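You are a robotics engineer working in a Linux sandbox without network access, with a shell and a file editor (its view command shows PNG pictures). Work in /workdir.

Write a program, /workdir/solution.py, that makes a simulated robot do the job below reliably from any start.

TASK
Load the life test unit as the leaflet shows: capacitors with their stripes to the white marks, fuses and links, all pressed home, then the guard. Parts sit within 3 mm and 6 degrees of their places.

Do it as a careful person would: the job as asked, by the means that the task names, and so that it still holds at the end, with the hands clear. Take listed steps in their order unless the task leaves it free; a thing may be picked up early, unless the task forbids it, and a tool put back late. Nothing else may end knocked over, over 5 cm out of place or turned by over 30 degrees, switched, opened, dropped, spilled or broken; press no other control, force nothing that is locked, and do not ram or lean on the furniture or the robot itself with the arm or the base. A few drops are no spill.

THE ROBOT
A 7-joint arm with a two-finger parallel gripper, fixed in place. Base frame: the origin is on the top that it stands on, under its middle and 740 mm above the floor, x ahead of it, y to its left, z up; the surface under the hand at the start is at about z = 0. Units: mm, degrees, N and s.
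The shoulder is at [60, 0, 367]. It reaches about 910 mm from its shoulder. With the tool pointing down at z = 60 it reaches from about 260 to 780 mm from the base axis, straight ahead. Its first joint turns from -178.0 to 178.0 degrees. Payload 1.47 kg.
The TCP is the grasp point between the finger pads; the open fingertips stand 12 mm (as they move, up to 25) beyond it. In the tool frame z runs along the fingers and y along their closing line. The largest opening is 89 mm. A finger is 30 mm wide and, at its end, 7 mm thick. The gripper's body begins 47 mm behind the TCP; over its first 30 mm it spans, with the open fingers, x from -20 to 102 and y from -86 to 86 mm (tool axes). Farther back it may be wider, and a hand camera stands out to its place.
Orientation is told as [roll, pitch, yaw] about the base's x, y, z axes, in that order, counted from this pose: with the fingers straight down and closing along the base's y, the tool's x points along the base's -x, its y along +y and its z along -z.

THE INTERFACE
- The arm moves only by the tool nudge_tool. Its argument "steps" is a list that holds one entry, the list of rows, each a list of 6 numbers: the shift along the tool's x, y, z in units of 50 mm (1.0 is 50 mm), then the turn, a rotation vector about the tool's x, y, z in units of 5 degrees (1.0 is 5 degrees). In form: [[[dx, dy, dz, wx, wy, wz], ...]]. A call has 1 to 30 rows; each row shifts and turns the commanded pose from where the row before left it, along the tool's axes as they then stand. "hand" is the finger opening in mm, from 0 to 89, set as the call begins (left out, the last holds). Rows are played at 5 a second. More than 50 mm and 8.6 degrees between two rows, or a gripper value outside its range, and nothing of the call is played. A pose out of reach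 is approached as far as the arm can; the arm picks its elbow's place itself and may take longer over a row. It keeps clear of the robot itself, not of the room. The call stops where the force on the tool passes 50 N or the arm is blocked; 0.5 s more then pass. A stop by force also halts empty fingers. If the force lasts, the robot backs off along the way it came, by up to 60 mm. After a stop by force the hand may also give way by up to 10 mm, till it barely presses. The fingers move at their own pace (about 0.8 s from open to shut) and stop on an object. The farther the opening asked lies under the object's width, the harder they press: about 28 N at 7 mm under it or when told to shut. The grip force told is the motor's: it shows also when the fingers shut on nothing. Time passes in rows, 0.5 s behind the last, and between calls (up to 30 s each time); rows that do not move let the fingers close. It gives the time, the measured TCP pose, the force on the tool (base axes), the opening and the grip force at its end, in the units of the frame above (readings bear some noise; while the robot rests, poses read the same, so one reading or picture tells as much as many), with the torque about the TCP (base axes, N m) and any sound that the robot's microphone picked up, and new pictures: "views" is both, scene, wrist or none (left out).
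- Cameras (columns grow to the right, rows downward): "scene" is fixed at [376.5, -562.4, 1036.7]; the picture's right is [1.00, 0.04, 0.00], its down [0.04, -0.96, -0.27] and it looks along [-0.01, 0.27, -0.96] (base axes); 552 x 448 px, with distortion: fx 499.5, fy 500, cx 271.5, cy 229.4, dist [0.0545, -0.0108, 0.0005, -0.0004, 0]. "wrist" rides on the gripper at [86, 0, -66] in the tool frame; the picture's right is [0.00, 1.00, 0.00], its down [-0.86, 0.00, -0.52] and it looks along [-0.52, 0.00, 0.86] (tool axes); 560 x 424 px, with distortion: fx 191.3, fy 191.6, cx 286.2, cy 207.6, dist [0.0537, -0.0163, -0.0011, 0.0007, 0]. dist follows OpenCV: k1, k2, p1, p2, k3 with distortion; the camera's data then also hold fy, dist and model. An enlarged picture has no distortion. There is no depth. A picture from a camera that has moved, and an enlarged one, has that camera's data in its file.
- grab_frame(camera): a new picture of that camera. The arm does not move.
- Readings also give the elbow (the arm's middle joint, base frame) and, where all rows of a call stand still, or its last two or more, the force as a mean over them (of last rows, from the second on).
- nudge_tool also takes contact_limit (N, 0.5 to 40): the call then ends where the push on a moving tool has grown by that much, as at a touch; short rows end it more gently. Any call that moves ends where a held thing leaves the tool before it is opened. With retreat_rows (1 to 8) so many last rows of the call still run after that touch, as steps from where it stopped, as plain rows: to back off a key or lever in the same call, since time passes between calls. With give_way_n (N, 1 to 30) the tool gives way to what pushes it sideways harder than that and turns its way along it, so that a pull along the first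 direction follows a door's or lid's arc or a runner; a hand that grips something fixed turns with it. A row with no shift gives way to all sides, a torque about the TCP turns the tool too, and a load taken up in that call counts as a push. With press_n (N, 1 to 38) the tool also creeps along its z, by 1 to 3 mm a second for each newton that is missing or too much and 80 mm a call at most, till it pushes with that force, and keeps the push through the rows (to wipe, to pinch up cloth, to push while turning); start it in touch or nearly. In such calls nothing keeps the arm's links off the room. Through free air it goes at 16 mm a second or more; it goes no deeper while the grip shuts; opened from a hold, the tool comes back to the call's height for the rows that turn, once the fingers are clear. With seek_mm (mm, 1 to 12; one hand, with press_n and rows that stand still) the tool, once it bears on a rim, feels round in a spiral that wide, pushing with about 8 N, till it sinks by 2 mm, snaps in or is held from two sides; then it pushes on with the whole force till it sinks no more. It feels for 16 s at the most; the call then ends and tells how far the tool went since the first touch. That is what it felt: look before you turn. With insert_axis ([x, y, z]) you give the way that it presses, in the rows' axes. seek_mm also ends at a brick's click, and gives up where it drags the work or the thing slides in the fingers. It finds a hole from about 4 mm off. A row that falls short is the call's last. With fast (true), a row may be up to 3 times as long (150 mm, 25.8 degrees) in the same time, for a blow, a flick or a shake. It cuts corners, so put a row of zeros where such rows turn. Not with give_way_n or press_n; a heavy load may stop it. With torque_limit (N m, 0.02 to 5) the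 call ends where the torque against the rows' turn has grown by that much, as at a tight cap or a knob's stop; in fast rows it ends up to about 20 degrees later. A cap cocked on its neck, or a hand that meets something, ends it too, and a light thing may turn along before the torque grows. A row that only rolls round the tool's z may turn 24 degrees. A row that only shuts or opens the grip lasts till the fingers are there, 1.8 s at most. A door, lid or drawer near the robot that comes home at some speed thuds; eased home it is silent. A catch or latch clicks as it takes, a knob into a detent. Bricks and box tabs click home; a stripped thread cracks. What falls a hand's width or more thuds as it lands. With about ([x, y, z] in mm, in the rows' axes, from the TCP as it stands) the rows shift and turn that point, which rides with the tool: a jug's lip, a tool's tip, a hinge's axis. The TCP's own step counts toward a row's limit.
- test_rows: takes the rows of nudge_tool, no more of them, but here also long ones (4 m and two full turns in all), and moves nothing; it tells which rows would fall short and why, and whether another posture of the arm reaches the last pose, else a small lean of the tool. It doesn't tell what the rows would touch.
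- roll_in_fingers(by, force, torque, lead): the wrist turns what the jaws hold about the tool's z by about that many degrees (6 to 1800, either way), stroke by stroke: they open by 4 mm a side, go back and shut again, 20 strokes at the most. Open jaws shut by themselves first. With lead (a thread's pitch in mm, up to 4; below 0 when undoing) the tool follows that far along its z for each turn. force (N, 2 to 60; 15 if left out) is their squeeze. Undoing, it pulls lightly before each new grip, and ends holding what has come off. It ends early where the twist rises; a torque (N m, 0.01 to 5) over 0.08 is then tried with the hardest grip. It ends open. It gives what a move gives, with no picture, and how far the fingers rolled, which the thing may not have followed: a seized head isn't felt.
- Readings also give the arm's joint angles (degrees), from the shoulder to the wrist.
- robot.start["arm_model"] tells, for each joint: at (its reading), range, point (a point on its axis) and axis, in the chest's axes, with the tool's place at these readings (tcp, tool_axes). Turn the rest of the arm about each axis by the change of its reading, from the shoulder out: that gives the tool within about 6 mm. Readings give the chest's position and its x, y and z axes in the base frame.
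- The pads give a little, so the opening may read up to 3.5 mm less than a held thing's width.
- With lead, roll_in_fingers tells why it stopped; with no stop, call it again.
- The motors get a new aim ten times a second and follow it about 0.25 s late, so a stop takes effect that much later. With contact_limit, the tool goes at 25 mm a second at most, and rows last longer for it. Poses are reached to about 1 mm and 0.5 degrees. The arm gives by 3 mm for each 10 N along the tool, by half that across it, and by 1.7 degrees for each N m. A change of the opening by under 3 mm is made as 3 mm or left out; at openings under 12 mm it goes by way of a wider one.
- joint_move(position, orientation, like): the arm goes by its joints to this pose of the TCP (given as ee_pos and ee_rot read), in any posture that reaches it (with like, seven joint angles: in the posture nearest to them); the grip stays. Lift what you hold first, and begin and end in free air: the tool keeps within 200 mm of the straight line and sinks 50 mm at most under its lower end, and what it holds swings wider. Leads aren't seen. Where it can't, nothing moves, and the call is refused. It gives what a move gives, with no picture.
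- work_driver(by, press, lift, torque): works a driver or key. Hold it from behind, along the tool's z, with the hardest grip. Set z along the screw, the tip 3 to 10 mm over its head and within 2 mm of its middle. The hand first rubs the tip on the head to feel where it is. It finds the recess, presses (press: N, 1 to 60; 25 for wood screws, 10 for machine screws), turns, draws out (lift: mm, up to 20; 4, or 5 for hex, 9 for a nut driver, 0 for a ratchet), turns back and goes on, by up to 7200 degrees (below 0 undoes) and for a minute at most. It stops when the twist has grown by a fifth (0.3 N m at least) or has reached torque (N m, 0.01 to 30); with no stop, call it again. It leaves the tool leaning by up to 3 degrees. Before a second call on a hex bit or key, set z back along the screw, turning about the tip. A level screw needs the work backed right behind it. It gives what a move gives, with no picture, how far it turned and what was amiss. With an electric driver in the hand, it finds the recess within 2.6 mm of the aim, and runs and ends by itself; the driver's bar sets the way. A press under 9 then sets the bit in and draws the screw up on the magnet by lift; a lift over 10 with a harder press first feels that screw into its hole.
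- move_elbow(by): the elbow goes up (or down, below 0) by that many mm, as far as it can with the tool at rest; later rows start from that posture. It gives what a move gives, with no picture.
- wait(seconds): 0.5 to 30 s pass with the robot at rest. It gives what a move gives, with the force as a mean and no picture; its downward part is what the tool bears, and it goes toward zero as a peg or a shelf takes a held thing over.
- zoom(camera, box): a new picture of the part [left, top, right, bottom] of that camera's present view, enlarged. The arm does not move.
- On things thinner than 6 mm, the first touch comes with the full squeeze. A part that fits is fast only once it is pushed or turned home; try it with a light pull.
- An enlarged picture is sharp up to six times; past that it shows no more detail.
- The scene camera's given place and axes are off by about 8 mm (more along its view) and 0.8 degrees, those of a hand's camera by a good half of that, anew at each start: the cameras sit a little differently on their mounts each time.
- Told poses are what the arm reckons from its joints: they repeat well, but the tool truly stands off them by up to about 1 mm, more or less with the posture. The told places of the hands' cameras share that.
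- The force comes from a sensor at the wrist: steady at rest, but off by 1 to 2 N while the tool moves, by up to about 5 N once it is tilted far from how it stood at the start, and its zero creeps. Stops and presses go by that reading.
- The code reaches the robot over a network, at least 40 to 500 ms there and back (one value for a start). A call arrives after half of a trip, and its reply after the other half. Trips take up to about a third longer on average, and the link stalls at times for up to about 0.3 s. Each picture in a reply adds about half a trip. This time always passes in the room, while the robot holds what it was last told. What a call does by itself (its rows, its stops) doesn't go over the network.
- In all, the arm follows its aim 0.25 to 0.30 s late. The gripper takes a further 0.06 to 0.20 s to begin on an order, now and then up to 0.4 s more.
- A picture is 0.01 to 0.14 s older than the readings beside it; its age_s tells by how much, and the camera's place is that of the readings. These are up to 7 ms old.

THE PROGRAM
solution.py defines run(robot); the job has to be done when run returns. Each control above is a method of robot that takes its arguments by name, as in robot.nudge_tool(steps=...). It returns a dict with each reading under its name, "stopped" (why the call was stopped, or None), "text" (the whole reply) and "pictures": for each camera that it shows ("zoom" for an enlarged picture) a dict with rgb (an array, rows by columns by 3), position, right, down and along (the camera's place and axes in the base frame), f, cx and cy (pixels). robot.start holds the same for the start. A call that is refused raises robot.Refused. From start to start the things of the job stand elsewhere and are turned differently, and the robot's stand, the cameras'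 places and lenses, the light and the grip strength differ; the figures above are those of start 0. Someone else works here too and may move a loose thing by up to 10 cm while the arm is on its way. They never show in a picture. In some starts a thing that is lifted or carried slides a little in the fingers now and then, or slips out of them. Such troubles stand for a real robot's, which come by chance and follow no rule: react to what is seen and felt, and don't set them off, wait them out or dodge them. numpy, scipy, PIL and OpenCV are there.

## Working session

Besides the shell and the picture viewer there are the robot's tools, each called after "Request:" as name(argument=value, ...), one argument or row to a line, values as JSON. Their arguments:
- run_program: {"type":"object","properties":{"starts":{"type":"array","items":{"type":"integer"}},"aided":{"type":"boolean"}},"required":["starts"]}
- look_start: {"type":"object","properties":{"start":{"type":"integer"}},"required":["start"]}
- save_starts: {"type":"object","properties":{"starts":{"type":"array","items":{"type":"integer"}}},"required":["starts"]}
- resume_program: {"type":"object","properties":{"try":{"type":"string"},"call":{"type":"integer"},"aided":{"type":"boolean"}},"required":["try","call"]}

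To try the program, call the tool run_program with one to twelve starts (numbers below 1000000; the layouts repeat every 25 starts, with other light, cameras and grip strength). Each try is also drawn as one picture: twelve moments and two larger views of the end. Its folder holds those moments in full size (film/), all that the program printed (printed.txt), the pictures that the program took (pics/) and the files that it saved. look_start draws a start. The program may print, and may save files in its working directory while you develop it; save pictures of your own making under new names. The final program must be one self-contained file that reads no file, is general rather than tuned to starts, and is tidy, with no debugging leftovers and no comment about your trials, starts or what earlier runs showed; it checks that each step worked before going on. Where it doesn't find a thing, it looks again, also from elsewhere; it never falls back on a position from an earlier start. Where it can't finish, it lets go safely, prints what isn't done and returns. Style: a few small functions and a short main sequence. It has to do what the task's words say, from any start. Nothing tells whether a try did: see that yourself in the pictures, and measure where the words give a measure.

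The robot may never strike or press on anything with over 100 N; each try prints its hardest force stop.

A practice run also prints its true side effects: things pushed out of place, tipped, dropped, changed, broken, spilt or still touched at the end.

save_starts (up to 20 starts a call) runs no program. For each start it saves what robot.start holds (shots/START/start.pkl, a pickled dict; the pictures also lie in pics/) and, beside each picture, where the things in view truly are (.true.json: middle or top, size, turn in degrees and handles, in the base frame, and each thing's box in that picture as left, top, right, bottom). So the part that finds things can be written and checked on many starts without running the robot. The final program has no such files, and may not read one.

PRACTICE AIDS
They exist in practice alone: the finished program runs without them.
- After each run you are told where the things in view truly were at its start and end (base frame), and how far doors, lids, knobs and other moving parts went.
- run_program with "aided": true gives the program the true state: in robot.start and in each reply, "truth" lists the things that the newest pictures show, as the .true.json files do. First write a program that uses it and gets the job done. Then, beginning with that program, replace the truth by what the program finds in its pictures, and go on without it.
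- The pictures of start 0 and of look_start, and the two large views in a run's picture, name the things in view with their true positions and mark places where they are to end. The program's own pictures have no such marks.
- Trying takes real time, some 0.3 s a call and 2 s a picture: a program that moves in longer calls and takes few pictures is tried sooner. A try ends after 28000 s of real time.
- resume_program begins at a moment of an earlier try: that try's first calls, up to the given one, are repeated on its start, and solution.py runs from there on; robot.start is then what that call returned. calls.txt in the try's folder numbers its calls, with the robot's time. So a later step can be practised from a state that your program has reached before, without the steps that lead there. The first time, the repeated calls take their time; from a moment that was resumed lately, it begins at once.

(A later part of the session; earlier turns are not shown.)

Request:
run_program(
  starts=[1,2,3,4,5,6,8,9,10,11,12],
  aided=true,
)

```text
start 1: the program ran to its end; ended at 135 s after 108 calls; force stops 0; side effects: none; picture: runs/008_start1/film.png
truly, at the start (base frame, mm): life test unit middle [494.0, 86.0, 30.0], turned -90.0 degrees; clear guard middle [733.0, 180.0, 48.0], turned 0.0 degrees; blue test capacitor middle [243.0, -24.0, 27.0], turned -58.0 degrees; brown test capacitor middle [203.0, 242.0, 25.0], turned -6.0 degrees; blue test capacitor middle [287.0, 246.0, 27.0], turned -1.0 degrees; brown test capacitor middle [177.0, 122.0, 25.0], turned 170.0 degrees; blue test capacitor middle [287.0, 125.0, 27.0], turned -110.0 degrees; brown test capacitor middle [293.0, -22.0, 25.0], turned -76.0 degrees; yellow plug-in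 fuse middle [682.0, -47.0, 17.0], turned 122.0 degrees; red plug-in fuse middle [800.0, 24.0, 17.0], turned 120.0 degrees; orange plug-in fuse middle [584.0, 256.0, 17.0], turned 14.0 degrees; white link plug middle [598.0, 221.0, 18.0], turned -179.0 degrees; white link plug middle [784.0, -78.0, 12.0], turned -72.0 degrees
truly, at the end (base frame, mm): life test unit middle [494.0, 86.0, 30.0], turned -90.0 degrees; clear guard middle [733.0, 180.0, 48.0], turned 0.0 degrees; blue test capacitor middle [243.0, -24.0, 27.0], turned -58.0 degrees; brown test capacitor middle [177.0, 122.0, 25.0], turned 170.0 degrees; blue test capacitor middle [287.0, 125.0, 27.0], turned -110.0 degrees; brown test capacitor middle [293.0, -22.0, 25.0], turned -76.0 degrees; yellow plug-in fuse middle [682.0, -47.0, 17.0], turned 122.0 degrees; red plug-in fuse middle [800.0, 24.0, 17.0], turned 120.0 degrees; white link plug middle [784.0, -78.0, 12.0], turned -72.0 degrees; life test kit board middle [490.0, 95.0, 13.0], turned 0.0 degrees; black banana plug middle [875.0, 202.0, 6.0], turned 0.0 degrees; black banana plug middle [915.0, 202.0, 6.0], turned 0.0 degrees; green banana plug middle [960.0, 202.0, 6.0], turned 0.0 degrees; green banana plug middle [1000.0, 202.0, 6.0], turned 0.0 degrees
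mount [-1.12 -2.91 -4.85  0.38  0.53 -0.25] unit [4.959e+02 8.610e+01 1.000e-01] [-0.001  0.007]

start 2: the program ran to its end; ended at 142 s after 112 calls; force stops 0; side effects: none; picture: runs/008_start2/film.png
truly, at the start (base frame, mm): life test unit middle [393.0, -300.0, 30.0], turned -45.0 degrees; clear guard middle [646.0, -391.0, 48.0], turned -45.0 degrees; blue test capacitor middle [129.0, -171.0, 27.0], turned -65.0 degrees; brown test capacitor middle [373.0, -112.0, 25.0], turned -57.0 degrees; blue test capacitor middle [331.0, -154.0, 27.0], turned 36.0 degrees; brown test capacitor middle [371.0, -49.0, 25.0], turned -103.0 degrees; blue test capacitor middle [259.0, 23.0, 27.0], turned -161.0 degrees; brown test capacitor middle [310.0, -20.0, 25.0], turned 8.0 degrees; yellow plug-in fuse middle [261.0, -371.0, 11.0], turned 45.0 degrees; red plug-in fuse middle [537.0, -480.0, 17.0], turned -83.0 degrees; orange plug-in fuse middle [331.0, -445.0, 16.0], turned -39.0 degrees; white link plug middle [481.0, -202.0, 18.0], turned 152.0 degrees; white link plug middle [439.0, -520.0, 18.0], turned -131.0 degrees; leaflet middle [665.0, -51.0, 133.0], turned -55.0 degrees; life test kit board middle [414.0, -279.0, 13.0], turned -45.0 degrees; red banana plug middle [217.0, 69.0, 6.0], turned -45.0 degrees
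truly, at the end (base frame, mm): life test unit middle [393.0, -300.0, 30.0], turned -45.0 degrees; clear guard middle [646.0, -391.0, 48.0], turned -45.0 degrees; blue test capacitor middle [129.0, -171.0, 27.0], turned -65.0 degrees; brown test capacitor middle [373.0, -112.0, 25.0], turned -57.0 degrees; blue test capacitor middle [331.0, -154.0, 27.0], turned 36.0 degrees; brown test capacitor middle [371.0, -49.0, 25.0], turned -103.0 degrees; blue test capacitor middle [259.0, 23.0, 27.0], turned -161.0 degrees; brown test capacitor middle [310.0, -20.0, 25.0], turned 8.0 degrees; yellow plug-in fuse middle [261.0, -371.0, 11.0], turned 45.0 degrees; red plug-in fuse middle [537.0, -480.0, 17.0], turned -83.0 degrees; orange plug-in fuse middle [331.0, -445.0, 16.0], turned -39.0 degrees; white link plug middle [481.0, -202.0, 18.0], turned 152.0 degrees; white link plug middle [439.0, -520.0, 18.0], turned -131.0 degrees; life test kit board middle [414.0, -279.0, 13.0], turned -45.0 degrees; black banana plug middle [762.0, -476.0, 6.0], turned -45.0 degrees; black banana plug middle [790.0, -504.0, 6.0], turned -45.0 degrees
mount [-4.2  -0.9  -0.32 -0.09  0.12  0.15] unit [ 3.931e+02 -2.990e+02  3.000e-01] [-0.002  0.006]

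start 3: the program ran to its end; ended at 125 s after 107 calls; force stops 0; side effects: none; picture: runs/008_start3/film.png
truly, at the start (base frame, mm): life test unit middle [490.0, 65.0, 30.0], turned 0.0 degrees; clear guard middle [733.0, 180.0, 48.0], turned 0.0 degrees; blue test capacitor middle [221.0, 171.0, 27.0], turned 10.0 degrees; brown test capacitor middle [395.0, 294.0, 12.0], turned 62.0 degrees; blue test capacitor middle [373.0, 199.0, 27.0], turned 67.0 degrees; brown test capacitor middle [175.0, 9.0, 25.0], turned -8.0 degrees; blue test capacitor middle [286.0, 2.0, 27.0], turned 99.0 degrees; brown test capacitor middle [172.0, 112.0, 25.0], turned 88.0 degrees; yellow plug-in fuse middle [681.0, 277.0, 5.0], turned 4.0 degrees; red plug-in fuse middle [710.0, 34.0, 17.0], turned -47.0 degrees; orange plug-in fuse middle [480.0, -72.0, 10.0], turned -2.0 degrees; white link plug middle [555.0, 241.0, 18.0], turned -172.0 degrees; white link plug middle [660.0, -71.0, 15.0], turned 0.0 degrees; leaflet middle [532.0, 428.0, 133.0], turned 4.0 degrees; red test lead middle [85.0, 356.0, 3.0]
truly, at the end (base frame, mm): life test unit middle [490.0, 65.0, 30.0], turned 0.0 degrees; clear guard middle [733.0, 180.0, 48.0], turned 0.0 degrees; brown test capacitor middle [175.0, 9.0, 25.0], turned -8.0 degrees; blue test capacitor middle [286.0, 2.0, 27.0], turned 99.0 degrees; brown test capacitor middle [172.0, 112.0, 25.0], turned 88.0 degrees; red plug-in fuse middle [710.0, 34.0, 17.0], turned -47.0 degrees; orange plug-in fuse middle [480.0, -72.0, 10.0], turned -2.0 degrees; white link plug middle [660.0, -71.0, 15.0], turned 0.0 degrees; life test kit board middle [490.0, 95.0, 13.0], turned 0.0 degrees; green banana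 plug middle [1000.0, 202.0, 6.0], turned 0.0 degrees
mount [0.2  0.49 0.28 0.28 0.25 0.32] unit [489.5  66.    0.6] [-0.003  0.007]

start 4: the program ran to its end; ended at 157 s after 109 calls; force stops 0; side effects: none; picture: runs/008_start4/film.png
truly, at the start (base frame, mm): life test unit middle [490.0, 65.0, 30.0], turned 0.0 degrees; clear guard middle [733.0, 180.0, 48.0], turned 0.0 degrees; blue test capacitor middle [245.0, 124.0, 27.0], turned 62.0 degrees; brown test capacitor middle [307.0, 275.0, 13.0], turned 82.0 degrees; blue test capacitor middle [329.0, 39.0, 27.0], turned -65.0 degrees; brown test capacitor middle [242.0, 200.0, 25.0], turned -65.0 degrees; blue test capacitor middle [298.0, -35.0, 27.0], turned -4.0 degrees; brown test capacitor middle [179.0, -7.0, 25.0], turned -45.0 degrees; yellow plug-in fuse middle [767.0, 40.0, 17.0], turned 171.0 degrees; red plug-in fuse middle [729.0, 274.0, 9.0], turned -32.0 degrees; orange plug-in fuse middle [775.0, -63.0, 17.0], turned 177.0 degrees; white link plug middle [540.0, -84.0, 10.0], turned -149.0 degrees; white link plug middle [713.0, -78.0, 12.0], turned 86.0 degrees; leaflet middle [514.0, 412.0, 133.0], turned 5.0 degrees; life test kit board middle [490.0, 95.0, 13.0], turned 0.0 degrees
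truly, at the end (base frame, mm): life test unit middle [490.0, 65.0, 30.0], turned 0.0 degrees; clear guard middle [733.0, 180.0, 48.0], turned 0.0 degrees; blue test capacitor middle [245.0, 124.0, 27.0], turned 62.0 degrees; brown test capacitor middle [242.0, 200.0, 25.0], turned -65.0 degrees; blue test capacitor middle [298.0, -35.0, 27.0], turned -4.0 degrees; brown test capacitor middle [179.0, -7.0, 25.0], turned -45.0 degrees; yellow plug-in fuse middle [767.0, 40.0, 17.0], turned 171.0 degrees; orange plug-in fuse middle [775.0, -63.0, 17.0], turned 177.0 degrees; white link plug middle [540.0, -84.0, 10.0], turned -149.0 degrees; white link plug middle [713.0, -78.0, 12.0], turned 86.0 degrees; life test kit board middle [490.0, 95.0, 13.0], turned 0.0 degrees; black test lead middle [895.0, 356.0, 3.0]
mount [ 0.89  0.71 -6.66 -0.35 -0.32  0.59] unit [489.8  66.9   0.8] [-0.     0.005]

start 5: the program ran to its end; ended at 145 s after 107 calls; force stops 0; side effects: none; picture: runs/008_start5/film.png
truly, at the start (base frame, mm): life test unit middle [490.0, 65.0, 30.0], turned 0.0 degrees; clear guard middle [733.0, 180.0, 48.0], turned 0.0 degrees; blue test capacitor middle [295.0, 204.0, 27.0], turned 46.0 degrees; brown test capacitor middle [346.0, -18.0, 25.0], turned -3.0 degrees; blue test capacitor middle [434.0, 225.0, 27.0], turned -2.0 degrees; brown test capacitor middle [250.0, 21.0, 25.0], turned 16.0 degrees; blue test capacitor middle [304.0, 126.0, 27.0], turned 11.0 degrees; brown test capacitor middle [199.0, 34.0, 25.0], turned -108.0 degrees; yellow plug-in fuse middle [477.0, 222.0, 17.0], turned 87.0 degrees; red plug-in fuse middle [606.0, 270.0, 16.0], turned 161.0 degrees; orange plug-in fuse middle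 [787.0, -87.0, 5.0], turned 160.0 degrees; white link plug middle [751.0, 264.0, 11.0], turned 176.0 degrees; white link plug middle [785.0, 26.0, 18.0], turned 102.0 degrees; leaflet middle [524.0, 400.0, 133.0], turned -1.0 degrees; red banana plug middle [105.0, 202.0, 6.0], turned 0.0 degrees; life test kit board middle [490.0, 95.0, 13.0], turned 0.0 degrees
truly, at the end (base frame, mm): life test unit middle [490.0, 65.0, 30.0], turned 0.0 degrees; clear guard middle [733.0, 180.0, 48.0], turned 0.0 degrees; blue test capacitor middle [295.0, 204.0, 27.0], turned 46.0 degrees; brown test capacitor middle [346.0, -18.0, 25.0], turned -3.0 degrees; blue test capacitor middle [434.0, 225.0, 27.0], turned -2.0 degrees; brown test capacitor middle [250.0, 21.0, 25.0], turned 16.0 degrees; blue test capacitor middle [304.0, 126.0, 27.0], turned 11.0 degrees; brown test capacitor middle [199.0, 34.0, 25.0], turned -108.0 degrees; yellow plug-in fuse middle [477.0, 222.0, 17.0], turned 87.0 degrees; red plug-in fuse middle [606.0, 270.0, 16.0], turned 161.0 degrees; orange plug-in fuse middle [787.0, -87.0, 5.0], turned 160.0 degrees; white link plug middle [751.0, 264.0, 11.0], turned 176.0 degrees; white link plug middle [785.0, 26.0, 18.0], turned 102.0 degrees; black banana plug middle [875.0, 202.0, 6.0], turned 0.0 degrees; black banana plug middle [915.0, 202.0, 6.0], turned 0.0 degrees; life test kit board middle [490.0, 95.0, 13.0], turned 0.0 degrees
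mount [ 2.56 -2.3  -0.35 -0.41 -0.32 -0.2 ] unit [489.7  66.    1.1] [-0.001  0.005]

start 6: the program ran to its end; ended at 159 s after 108 calls; force stops 0; side effects: none; picture: runs/008_start6/film.png
truly, at the start (base frame, mm): life test unit middle [490.0, 65.0, 30.0], turned 0.0 degrees; clear guard middle [733.0, 180.0, 48.0], turned 0.0 degrees; blue test capacitor middle [210.0, 0.0, 27.0], turned -138.0 degrees; brown test capacitor middle [391.0, 196.0, 25.0], turned 30.0 degrees; blue test capacitor middle [324.0, 23.0, 27.0], turned 129.0 degrees; brown test capacitor middle [217.0, 232.0, 25.0], turned 34.0 degrees; blue test capacitor middle [225.0, 67.0, 27.0], turned -12.0 degrees; brown test capacitor middle [302.0, 222.0, 25.0], turned 46.0 degrees; yellow plug-in fuse middle [674.0, 263.0, 10.0], turned 179.0 degrees; red plug-in fuse middle [765.0, -19.0, 17.0], turned 49.0 degrees; orange plug-in fuse middle [483.0, 249.0, 17.0], turned -128.0 degrees; white link plug middle [789.0, 31.0, 18.0], turned 90.0 degrees; white link plug middle [752.0, 51.0, 18.0], turned 102.0 degrees
truly, at the end (base frame, mm): life test unit middle [490.0, 65.0, 30.0], turned 0.0 degrees; clear guard middle [733.0, 180.0, 48.0], turned 0.0 degrees; blue test capacitor middle [324.0, 23.0, 27.0], turned 129.0 degrees; yellow plug-in fuse middle [674.0, 263.0, 10.0], turned 179.0 degrees; red plug-in fuse middle [765.0, -19.0, 17.0], turned 49.0 degrees; orange plug-in fuse middle [483.0, 249.0, 17.0], turned -128.0 degrees; white link plug middle [789.0, 31.0, 18.0], turned 90.0 degrees; white link plug middle [752.0, 51.0, 18.0], turned 102.0 degrees; black banana plug middle [875.0, 202.0, 6.0], turned 0.0 degrees; black banana plug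 middle [915.0, 202.0, 6.0], turned 0.0 degrees; life test kit board middle [490.0, 95.0, 13.0], turned 0.0 degrees; green banana plug middle [960.0, 202.0, 6.0], turned 0.0 degrees; green banana plug middle [1000.0, 202.0, 6.0], turned 0.0 degrees; black test lead middle [895.0, 356.0, 3.0]
mount [-4.47 -2.63  0.63  0.26  0.15  0.1 ] unit [490.6  65.9  -1. ] [0.003 0.002]

start 8: the program ran to its end; ended at 137 s after 107 calls; force stops 0; side effects: none; picture: runs/008_start8/film.png
truly, at the start (base frame, mm): life test unit middle [490.0, 65.0, 30.0], turned 0.0 degrees; clear guard middle [733.0, 180.0, 48.0], turned 0.0 degrees; blue test capacitor middle [315.0, 227.0, 27.0], turned -48.0 degrees; brown test capacitor middle [414.0, 249.0, 24.0], turned 171.0 degrees; blue test capacitor middle [315.0, 65.0, 37.0], turned -180.0 degrees; brown test capacitor middle [307.0, 0.0, 25.0], turned -95.0 degrees; blue test capacitor middle [256.0, 156.0, 37.0], turned 31.0 degrees; brown test capacitor middle [249.0, 229.0, 25.0], turned -46.0 degrees; yellow plug-in fuse middle [740.0, 43.0, 17.0], turned 57.0 degrees; red plug-in fuse middle [546.0, -70.0, 14.0], turned 31.0 degrees; orange plug-in fuse middle [457.0, 197.0, 17.0], turned -50.0 degrees; white link plug middle [781.0, -33.0, 18.0], turned 89.0 degrees; white link plug middle [736.0, -38.0, 18.0], turned 153.0 degrees; leaflet middle [419.0, 417.0, 133.0], turned -1.0 degrees; life test kit board middle [490.0, 95.0, 13.0], turned 0.0 degrees
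truly, at the end (base frame, mm): life test unit middle [490.0, 65.0, 30.0], turned 0.0 degrees; clear guard middle [718.0, 144.0, 48.0], turned 0.0 degrees; brown test capacitor middle [414.0, 249.0, 24.0], turned 171.0 degrees; blue test capacitor middle [315.0, 65.0, 37.0], turned 180.0 degrees; brown test capacitor middle [307.0, 0.0, 25.0], turned -95.0 degrees; blue test capacitor middle [256.0, 156.0, 37.0], turned 31.0 degrees; yellow plug-in fuse middle [740.0, 43.0, 17.0], turned 57.0 degrees; red plug-in fuse middle [546.0, -70.0, 14.0], turned 31.0 degrees; orange plug-in fuse middle [457.0, 197.0, 17.0], turned -50.0 degrees; white link plug middle [781.0, -33.0, 18.0], turned 89.0 degrees; white link plug middle [736.0, -38.0, 18.0], turned 153.0 degrees; black banana plug middle [915.0, 202.0, 6.0], turned 0.0 degrees; life test kit board middle [490.0, 95.0, 13.0], turned 0.0 degrees; green banana plug middle [960.0, 202.0, 6.0], turned 0.0 degrees; green banana plug middle [1000.0, 202.0, 6.0], turned 0.0 degrees; black test lead middle [895.0, 356.0, 3.0]
mount [-0.37 -1.9  -7.6   0.58 -0.17  0.33] unit [490.1  65.9   0.7] [-0.001  0.007]

start 9: the program ran to its end; ended at 140 s after 114 calls; force stops 0; side effects: none; picture: runs/008_start9/film.png
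truly, at the start (base frame, mm): life test unit middle [378.0, -294.0, 30.0], turned 39.0 degrees; clear guard middle [646.0, -391.0, 48.0], turned -45.0 degrees; blue test capacitor middle [257.0, 37.0, 27.0], turned 127.0 degrees; brown test capacitor middle [396.0, -70.0, 25.0], turned -131.0 degrees; blue test capacitor middle [483.0, -167.0, 27.0], turned -158.0 degrees; brown test capacitor middle [296.0, -147.0, 25.0], turned 25.0 degrees; blue test capacitor middle [232.0, -93.0, 27.0], turned -82.0 degrees; brown test capacitor middle [330.0, -39.0, 25.0], turned -48.0 degrees; yellow plug-in fuse middle [513.0, -552.0, 17.0], turned -2.0 degrees; red plug-in fuse middle [576.0, -285.0, 17.0], turned -60.0 degrees; orange plug-in fuse middle [645.0, -266.0, 9.0], turned 156.0 degrees; white link plug middle [441.0, -527.0, 18.0], turned 16.0 degrees; white link plug middle [398.0, -508.0, 12.0], turned -135.0 degrees; leaflet middle [632.0, -44.0, 133.0], turned -47.0 degrees; red banana plug middle [217.0, 69.0, 6.0], turned -45.0 degrees; red test lead middle [312.0, 192.0, 3.0]
truly, at the end (base frame, mm): life test unit middle [378.0, -294.0, 30.0], turned 39.0 degrees; clear guard middle [646.0, -391.0, 48.0], turned -45.0 degrees; blue test capacitor middle [483.0, -167.0, 27.0], turned -158.0 degrees; brown test capacitor middle [296.0, -147.0, 25.0], turned 25.0 degrees; blue test capacitor middle [232.0, -93.0, 27.0], turned -82.0 degrees; yellow plug-in fuse middle [513.0, -552.0, 17.0], turned -2.0 degrees; red plug-in fuse middle [576.0, -285.0, 17.0], turned -60.0 degrees; orange plug-in fuse middle [645.0, -266.0, 9.0], turned 156.0 degrees; white link plug middle [441.0, -527.0, 18.0], turned 16.0 degrees; white link plug middle [398.0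, -508.0, 12.0], turned -135.0 degrees; life test kit board middle [414.0, -279.0, 13.0], turned -45.0 degrees; black banana plug middle [762.0, -476.0, 6.0], turned -45.0 degrees; leaflet middle [632.0, -44.0, 133.0], turned -47.0 degrees; black banana plug middle [790.0, -504.0, 6.0], turned -45.0 degrees
mount [-1.34 -2.76  8.77 -0.05 -0.06 -0.05] unit [ 3.769e+02 -2.931e+02  2.000e-01] [-0.     0.008]

start 10: the program ran to its end; ended at 155 s after 107 calls; force stops 0; side effects: none; picture: runs/008_start10/film.png
truly, at the start (base frame, mm): life test unit middle [490.0, 65.0, 30.0], turned 0.0 degrees; clear guard middle [733.0, 180.0, 48.0], turned 0.0 degrees; blue test capacitor middle [193.0, 7.0, 27.0], turned 83.0 degrees; brown test capacitor middle [341.0, 197.0, 25.0], turned -129.0 degrees; blue test capacitor middle [302.0, -45.0, 27.0], turned 55.0 degrees; brown test capacitor middle [184.0, 68.0, 33.0], turned -125.0 degrees; blue test capacitor middle [273.0, 222.0, 27.0], turned 63.0 degrees; brown test capacitor middle [216.0, 205.0, 25.0], turned 50.0 degrees; yellow plug-in fuse middle [772.0, -59.0, 17.0], turned -126.0 degrees; red plug-in fuse middle [743.0, 95.0, 17.0], turned 106.0 degrees; orange plug-in fuse middle [698.0, 90.0, 17.0], turned 133.0 degrees; white link plug middle [756.0, 270.0, 6.0], turned -96.0 degrees; white link plug middle [711.0, -50.0, 18.0], turned 104.0 degrees; life test kit board middle [490.0, 95.0, 13.0], turned 0.0 degrees
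truly, at the end (base frame, mm): life test unit middle [490.0, 65.0, 30.0], turned 0.0 degrees; clear guard middle [733.0, 180.0, 48.0], turned 0.0 degrees; blue test capacitor middle [193.0, 7.0, 27.0], turned 83.0 degrees; brown test capacitor middle [341.0, 197.0, 25.0], turned -129.0 degrees; blue test capacitor middle [302.0, -45.0, 27.0], turned 55.0 degrees; blue test capacitor middle [273.0, 222.0, 27.0], turned 63.0 degrees; brown test capacitor middle [216.0, 205.0, 25.0], turned 50.0 degrees; yellow plug-in fuse middle [772.0, -59.0, 17.0], turned -126.0 degrees; red plug-in fuse middle [743.0, 95.0, 17.0], turned 106.0 degrees; orange plug-in fuse middle [698.0, 90.0, 17.0], turned 133.0 degrees; white link plug middle [756.0, 270.0, 6.0], turned -96.0 degrees; white link plug middle [711.0, -50.0, 18.0], turned 104.0 degrees; life test kit board middle [490.0, 95.0, 13.0], turned 0.0 degrees; black banana plug middle [875.0, 202.0, 6.0], turned 0.0 degrees; black banana plug middle [915.0, 202.0, 6.0], turned 0.0 degrees; black test lead middle [895.0, 356.0, 3.0]
mount [ 1.34  0.68 -3.41  0.39 -0.48  0.38] unit [489.7  65.7   0.8] [-0.     0.005]

start 11: the program ran to its end; ended at 136 s after 107 calls; force stops 0; side effects: none; picture: runs/008_start11/film.png
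truly, at the start (base frame, mm): life test unit middle [393.0, -300.0, 30.0], turned -45.0 degrees; clear guard middle [646.0, -391.0, 48.0], turned -45.0 degrees; blue test capacitor middle [285.0, -146.0, 27.0], turned -125.0 degrees; brown test capacitor middle [480.0, -142.0, 24.0], turned -57.0 degrees; blue test capacitor middle [311.0, 27.0, 27.0], turned 41.0 degrees; brown test capacitor middle [152.0, -166.0, 25.0], turned -52.0 degrees; blue test capacitor middle [220.0, -19.0, 27.0], turned 162.0 degrees; brown test capacitor middle [178.0, -208.0, 25.0], turned 60.0 degrees; yellow plug-in fuse middle [581.0, -482.0, 23.0], turned -155.0 degrees; red plug-in fuse middle [503.0, -446.0, 17.0], turned 135.0 degrees; orange plug-in fuse middle [491.0, -563.0, 17.0], turned 128.0 degrees; white link plug middle [589.0, -266.0, 18.0], turned -92.0 degrees; white link plug middle [346.0, -469.0, 17.0], turned -49.0 degrees
truly, at the end (base frame, mm): life test unit middle [393.0, -300.0, 30.0], turned -45.0 degrees; clear guard middle [646.0, -391.0, 48.0], turned -45.0 degrees; blue test capacitor middle [285.0, -146.0, 27.0], turned -125.0 degrees; brown test capacitor middle [480.0, -142.0, 24.0], turned -57.0 degrees; blue test capacitor middle [311.0, 27.0, 27.0], turned 41.0 degrees; brown test capacitor middle [152.0, -166.0, 25.0], turned -52.0 degrees; blue test capacitor middle [220.0, -19.0, 27.0], turned 162.0 degrees; brown test capacitor middle [178.0, -208.0, 25.0], turned 60.0 degrees; yellow plug-in fuse middle [581.0, -482.0, 23.0], turned -155.0 degrees; red plug-in fuse middle [503.0, -446.0, 17.0], turned 135.0 degrees; orange plug-in fuse middle [491.0, -563.0, 17.0], turned 128.0 degrees; white link plug middle [589.0, -266.0, 18.0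], turned -92.0 degrees; white link plug middle [346.0, -469.0, 17.0], turned -49.0 degrees; life test kit board middle [414.0, -279.0, 13.0], turned -45.0 degrees
mount [ 2.32 -1.93  4.64 -0.17 -0.19 -0.07] unit [ 393.6 -300.2    0.5] [0.002 0.008]

start 12: the program ran to its end; ended at 126 s after 107 calls; force stops 0; side effects: none; picture: runs/008_start12/film.png
truly, at the start (base frame, mm): life test unit middle [384.0, -310.0, 30.0], turned 138.0 degrees; clear guard middle [646.0, -391.0, 48.0], turned -45.0 degrees; blue test capacitor middle [258.0, -117.0, 27.0], turned 28.0 degrees; brown test capacitor middle [508.0, -218.0, 25.0], turned 31.0 degrees; blue test capacitor middle [279.0, -220.0, 27.0], turned -89.0 degrees; brown test capacitor middle [137.0, -176.0, 25.0], turned -78.0 degrees; blue test capacitor middle [190.0, -62.0, 27.0], turned -87.0 degrees; brown test capacitor middle [360.0, -60.0, 25.0], turned -98.0 degrees; yellow plug-in fuse middle [548.0, -239.0, 17.0], turned -70.0 degrees; red plug-in fuse middle [546.0, -287.0, 17.0], turned -58.0 degrees; orange plug-in fuse middle [530.0, -189.0, 17.0], turned -44.0 degrees; white link plug middle [436.0, -519.0, 18.0], turned -158.0 degrees; white link plug middle [673.0, -296.0, 11.0], turned 142.0 degrees; leaflet middle [637.0, -62.0, 133.0], turned -43.0 degrees; life test kit board middle [414.0, -279.0, 13.0], turned -45.0 degrees; red banana plug middle [217.0, 69.0, 6.0], turned -45.0 degrees
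truly, at the end (base frame, mm): life test unit middle [384.0, -310.0, 30.0], turned 138.0 degrees; clear guard middle [646.0, -391.0, 48.0], turned -45.0 degrees; blue test capacitor middle [258.0, -117.0, 27.0], turned 28.0 degrees; brown test capacitor middle [508.0, -218.0, 25.0], turned 31.0 degrees; blue test capacitor middle [279.0, -220.0, 27.0], turned -89.0 degrees; brown test capacitor middle [137.0, -176.0, 25.0], turned -78.0 degrees; blue test capacitor middle [190.0, -62.0, 27.0], turned -87.0 degrees; brown test capacitor middle [360.0, -60.0, 25.0], turned -98.0 degrees; yellow plug-in fuse middle [548.0, -239.0, 17.0], turned -70.0 degrees; red plug-in fuse middle [546.0, -287.0, 17.0], turned -58.0 degrees; orange plug-in fuse middle [530.0, -189.0, 17.0], turned -44.0 degrees; white link plug middle [436.0, -519.0, 18.0], turned -158.0 degrees; white link plug middle [673.0, -296.0, 11.0], turned 142.0 degrees; leaflet middle [637.0, -62.0, 133.0], turned -43.0 degrees; black banana plug middle [762.0, -476.0, 6.0], turned -45.0 degrees; life test kit board middle [414.0, -279.0, 13.0], turned -45.0 degrees
mount [-4.61 -1.6  -1.02 -0.04 -0.15  0.17] unit [ 3.829e+02 -3.109e+02 -2.000e-01] [0.    0.008]
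```

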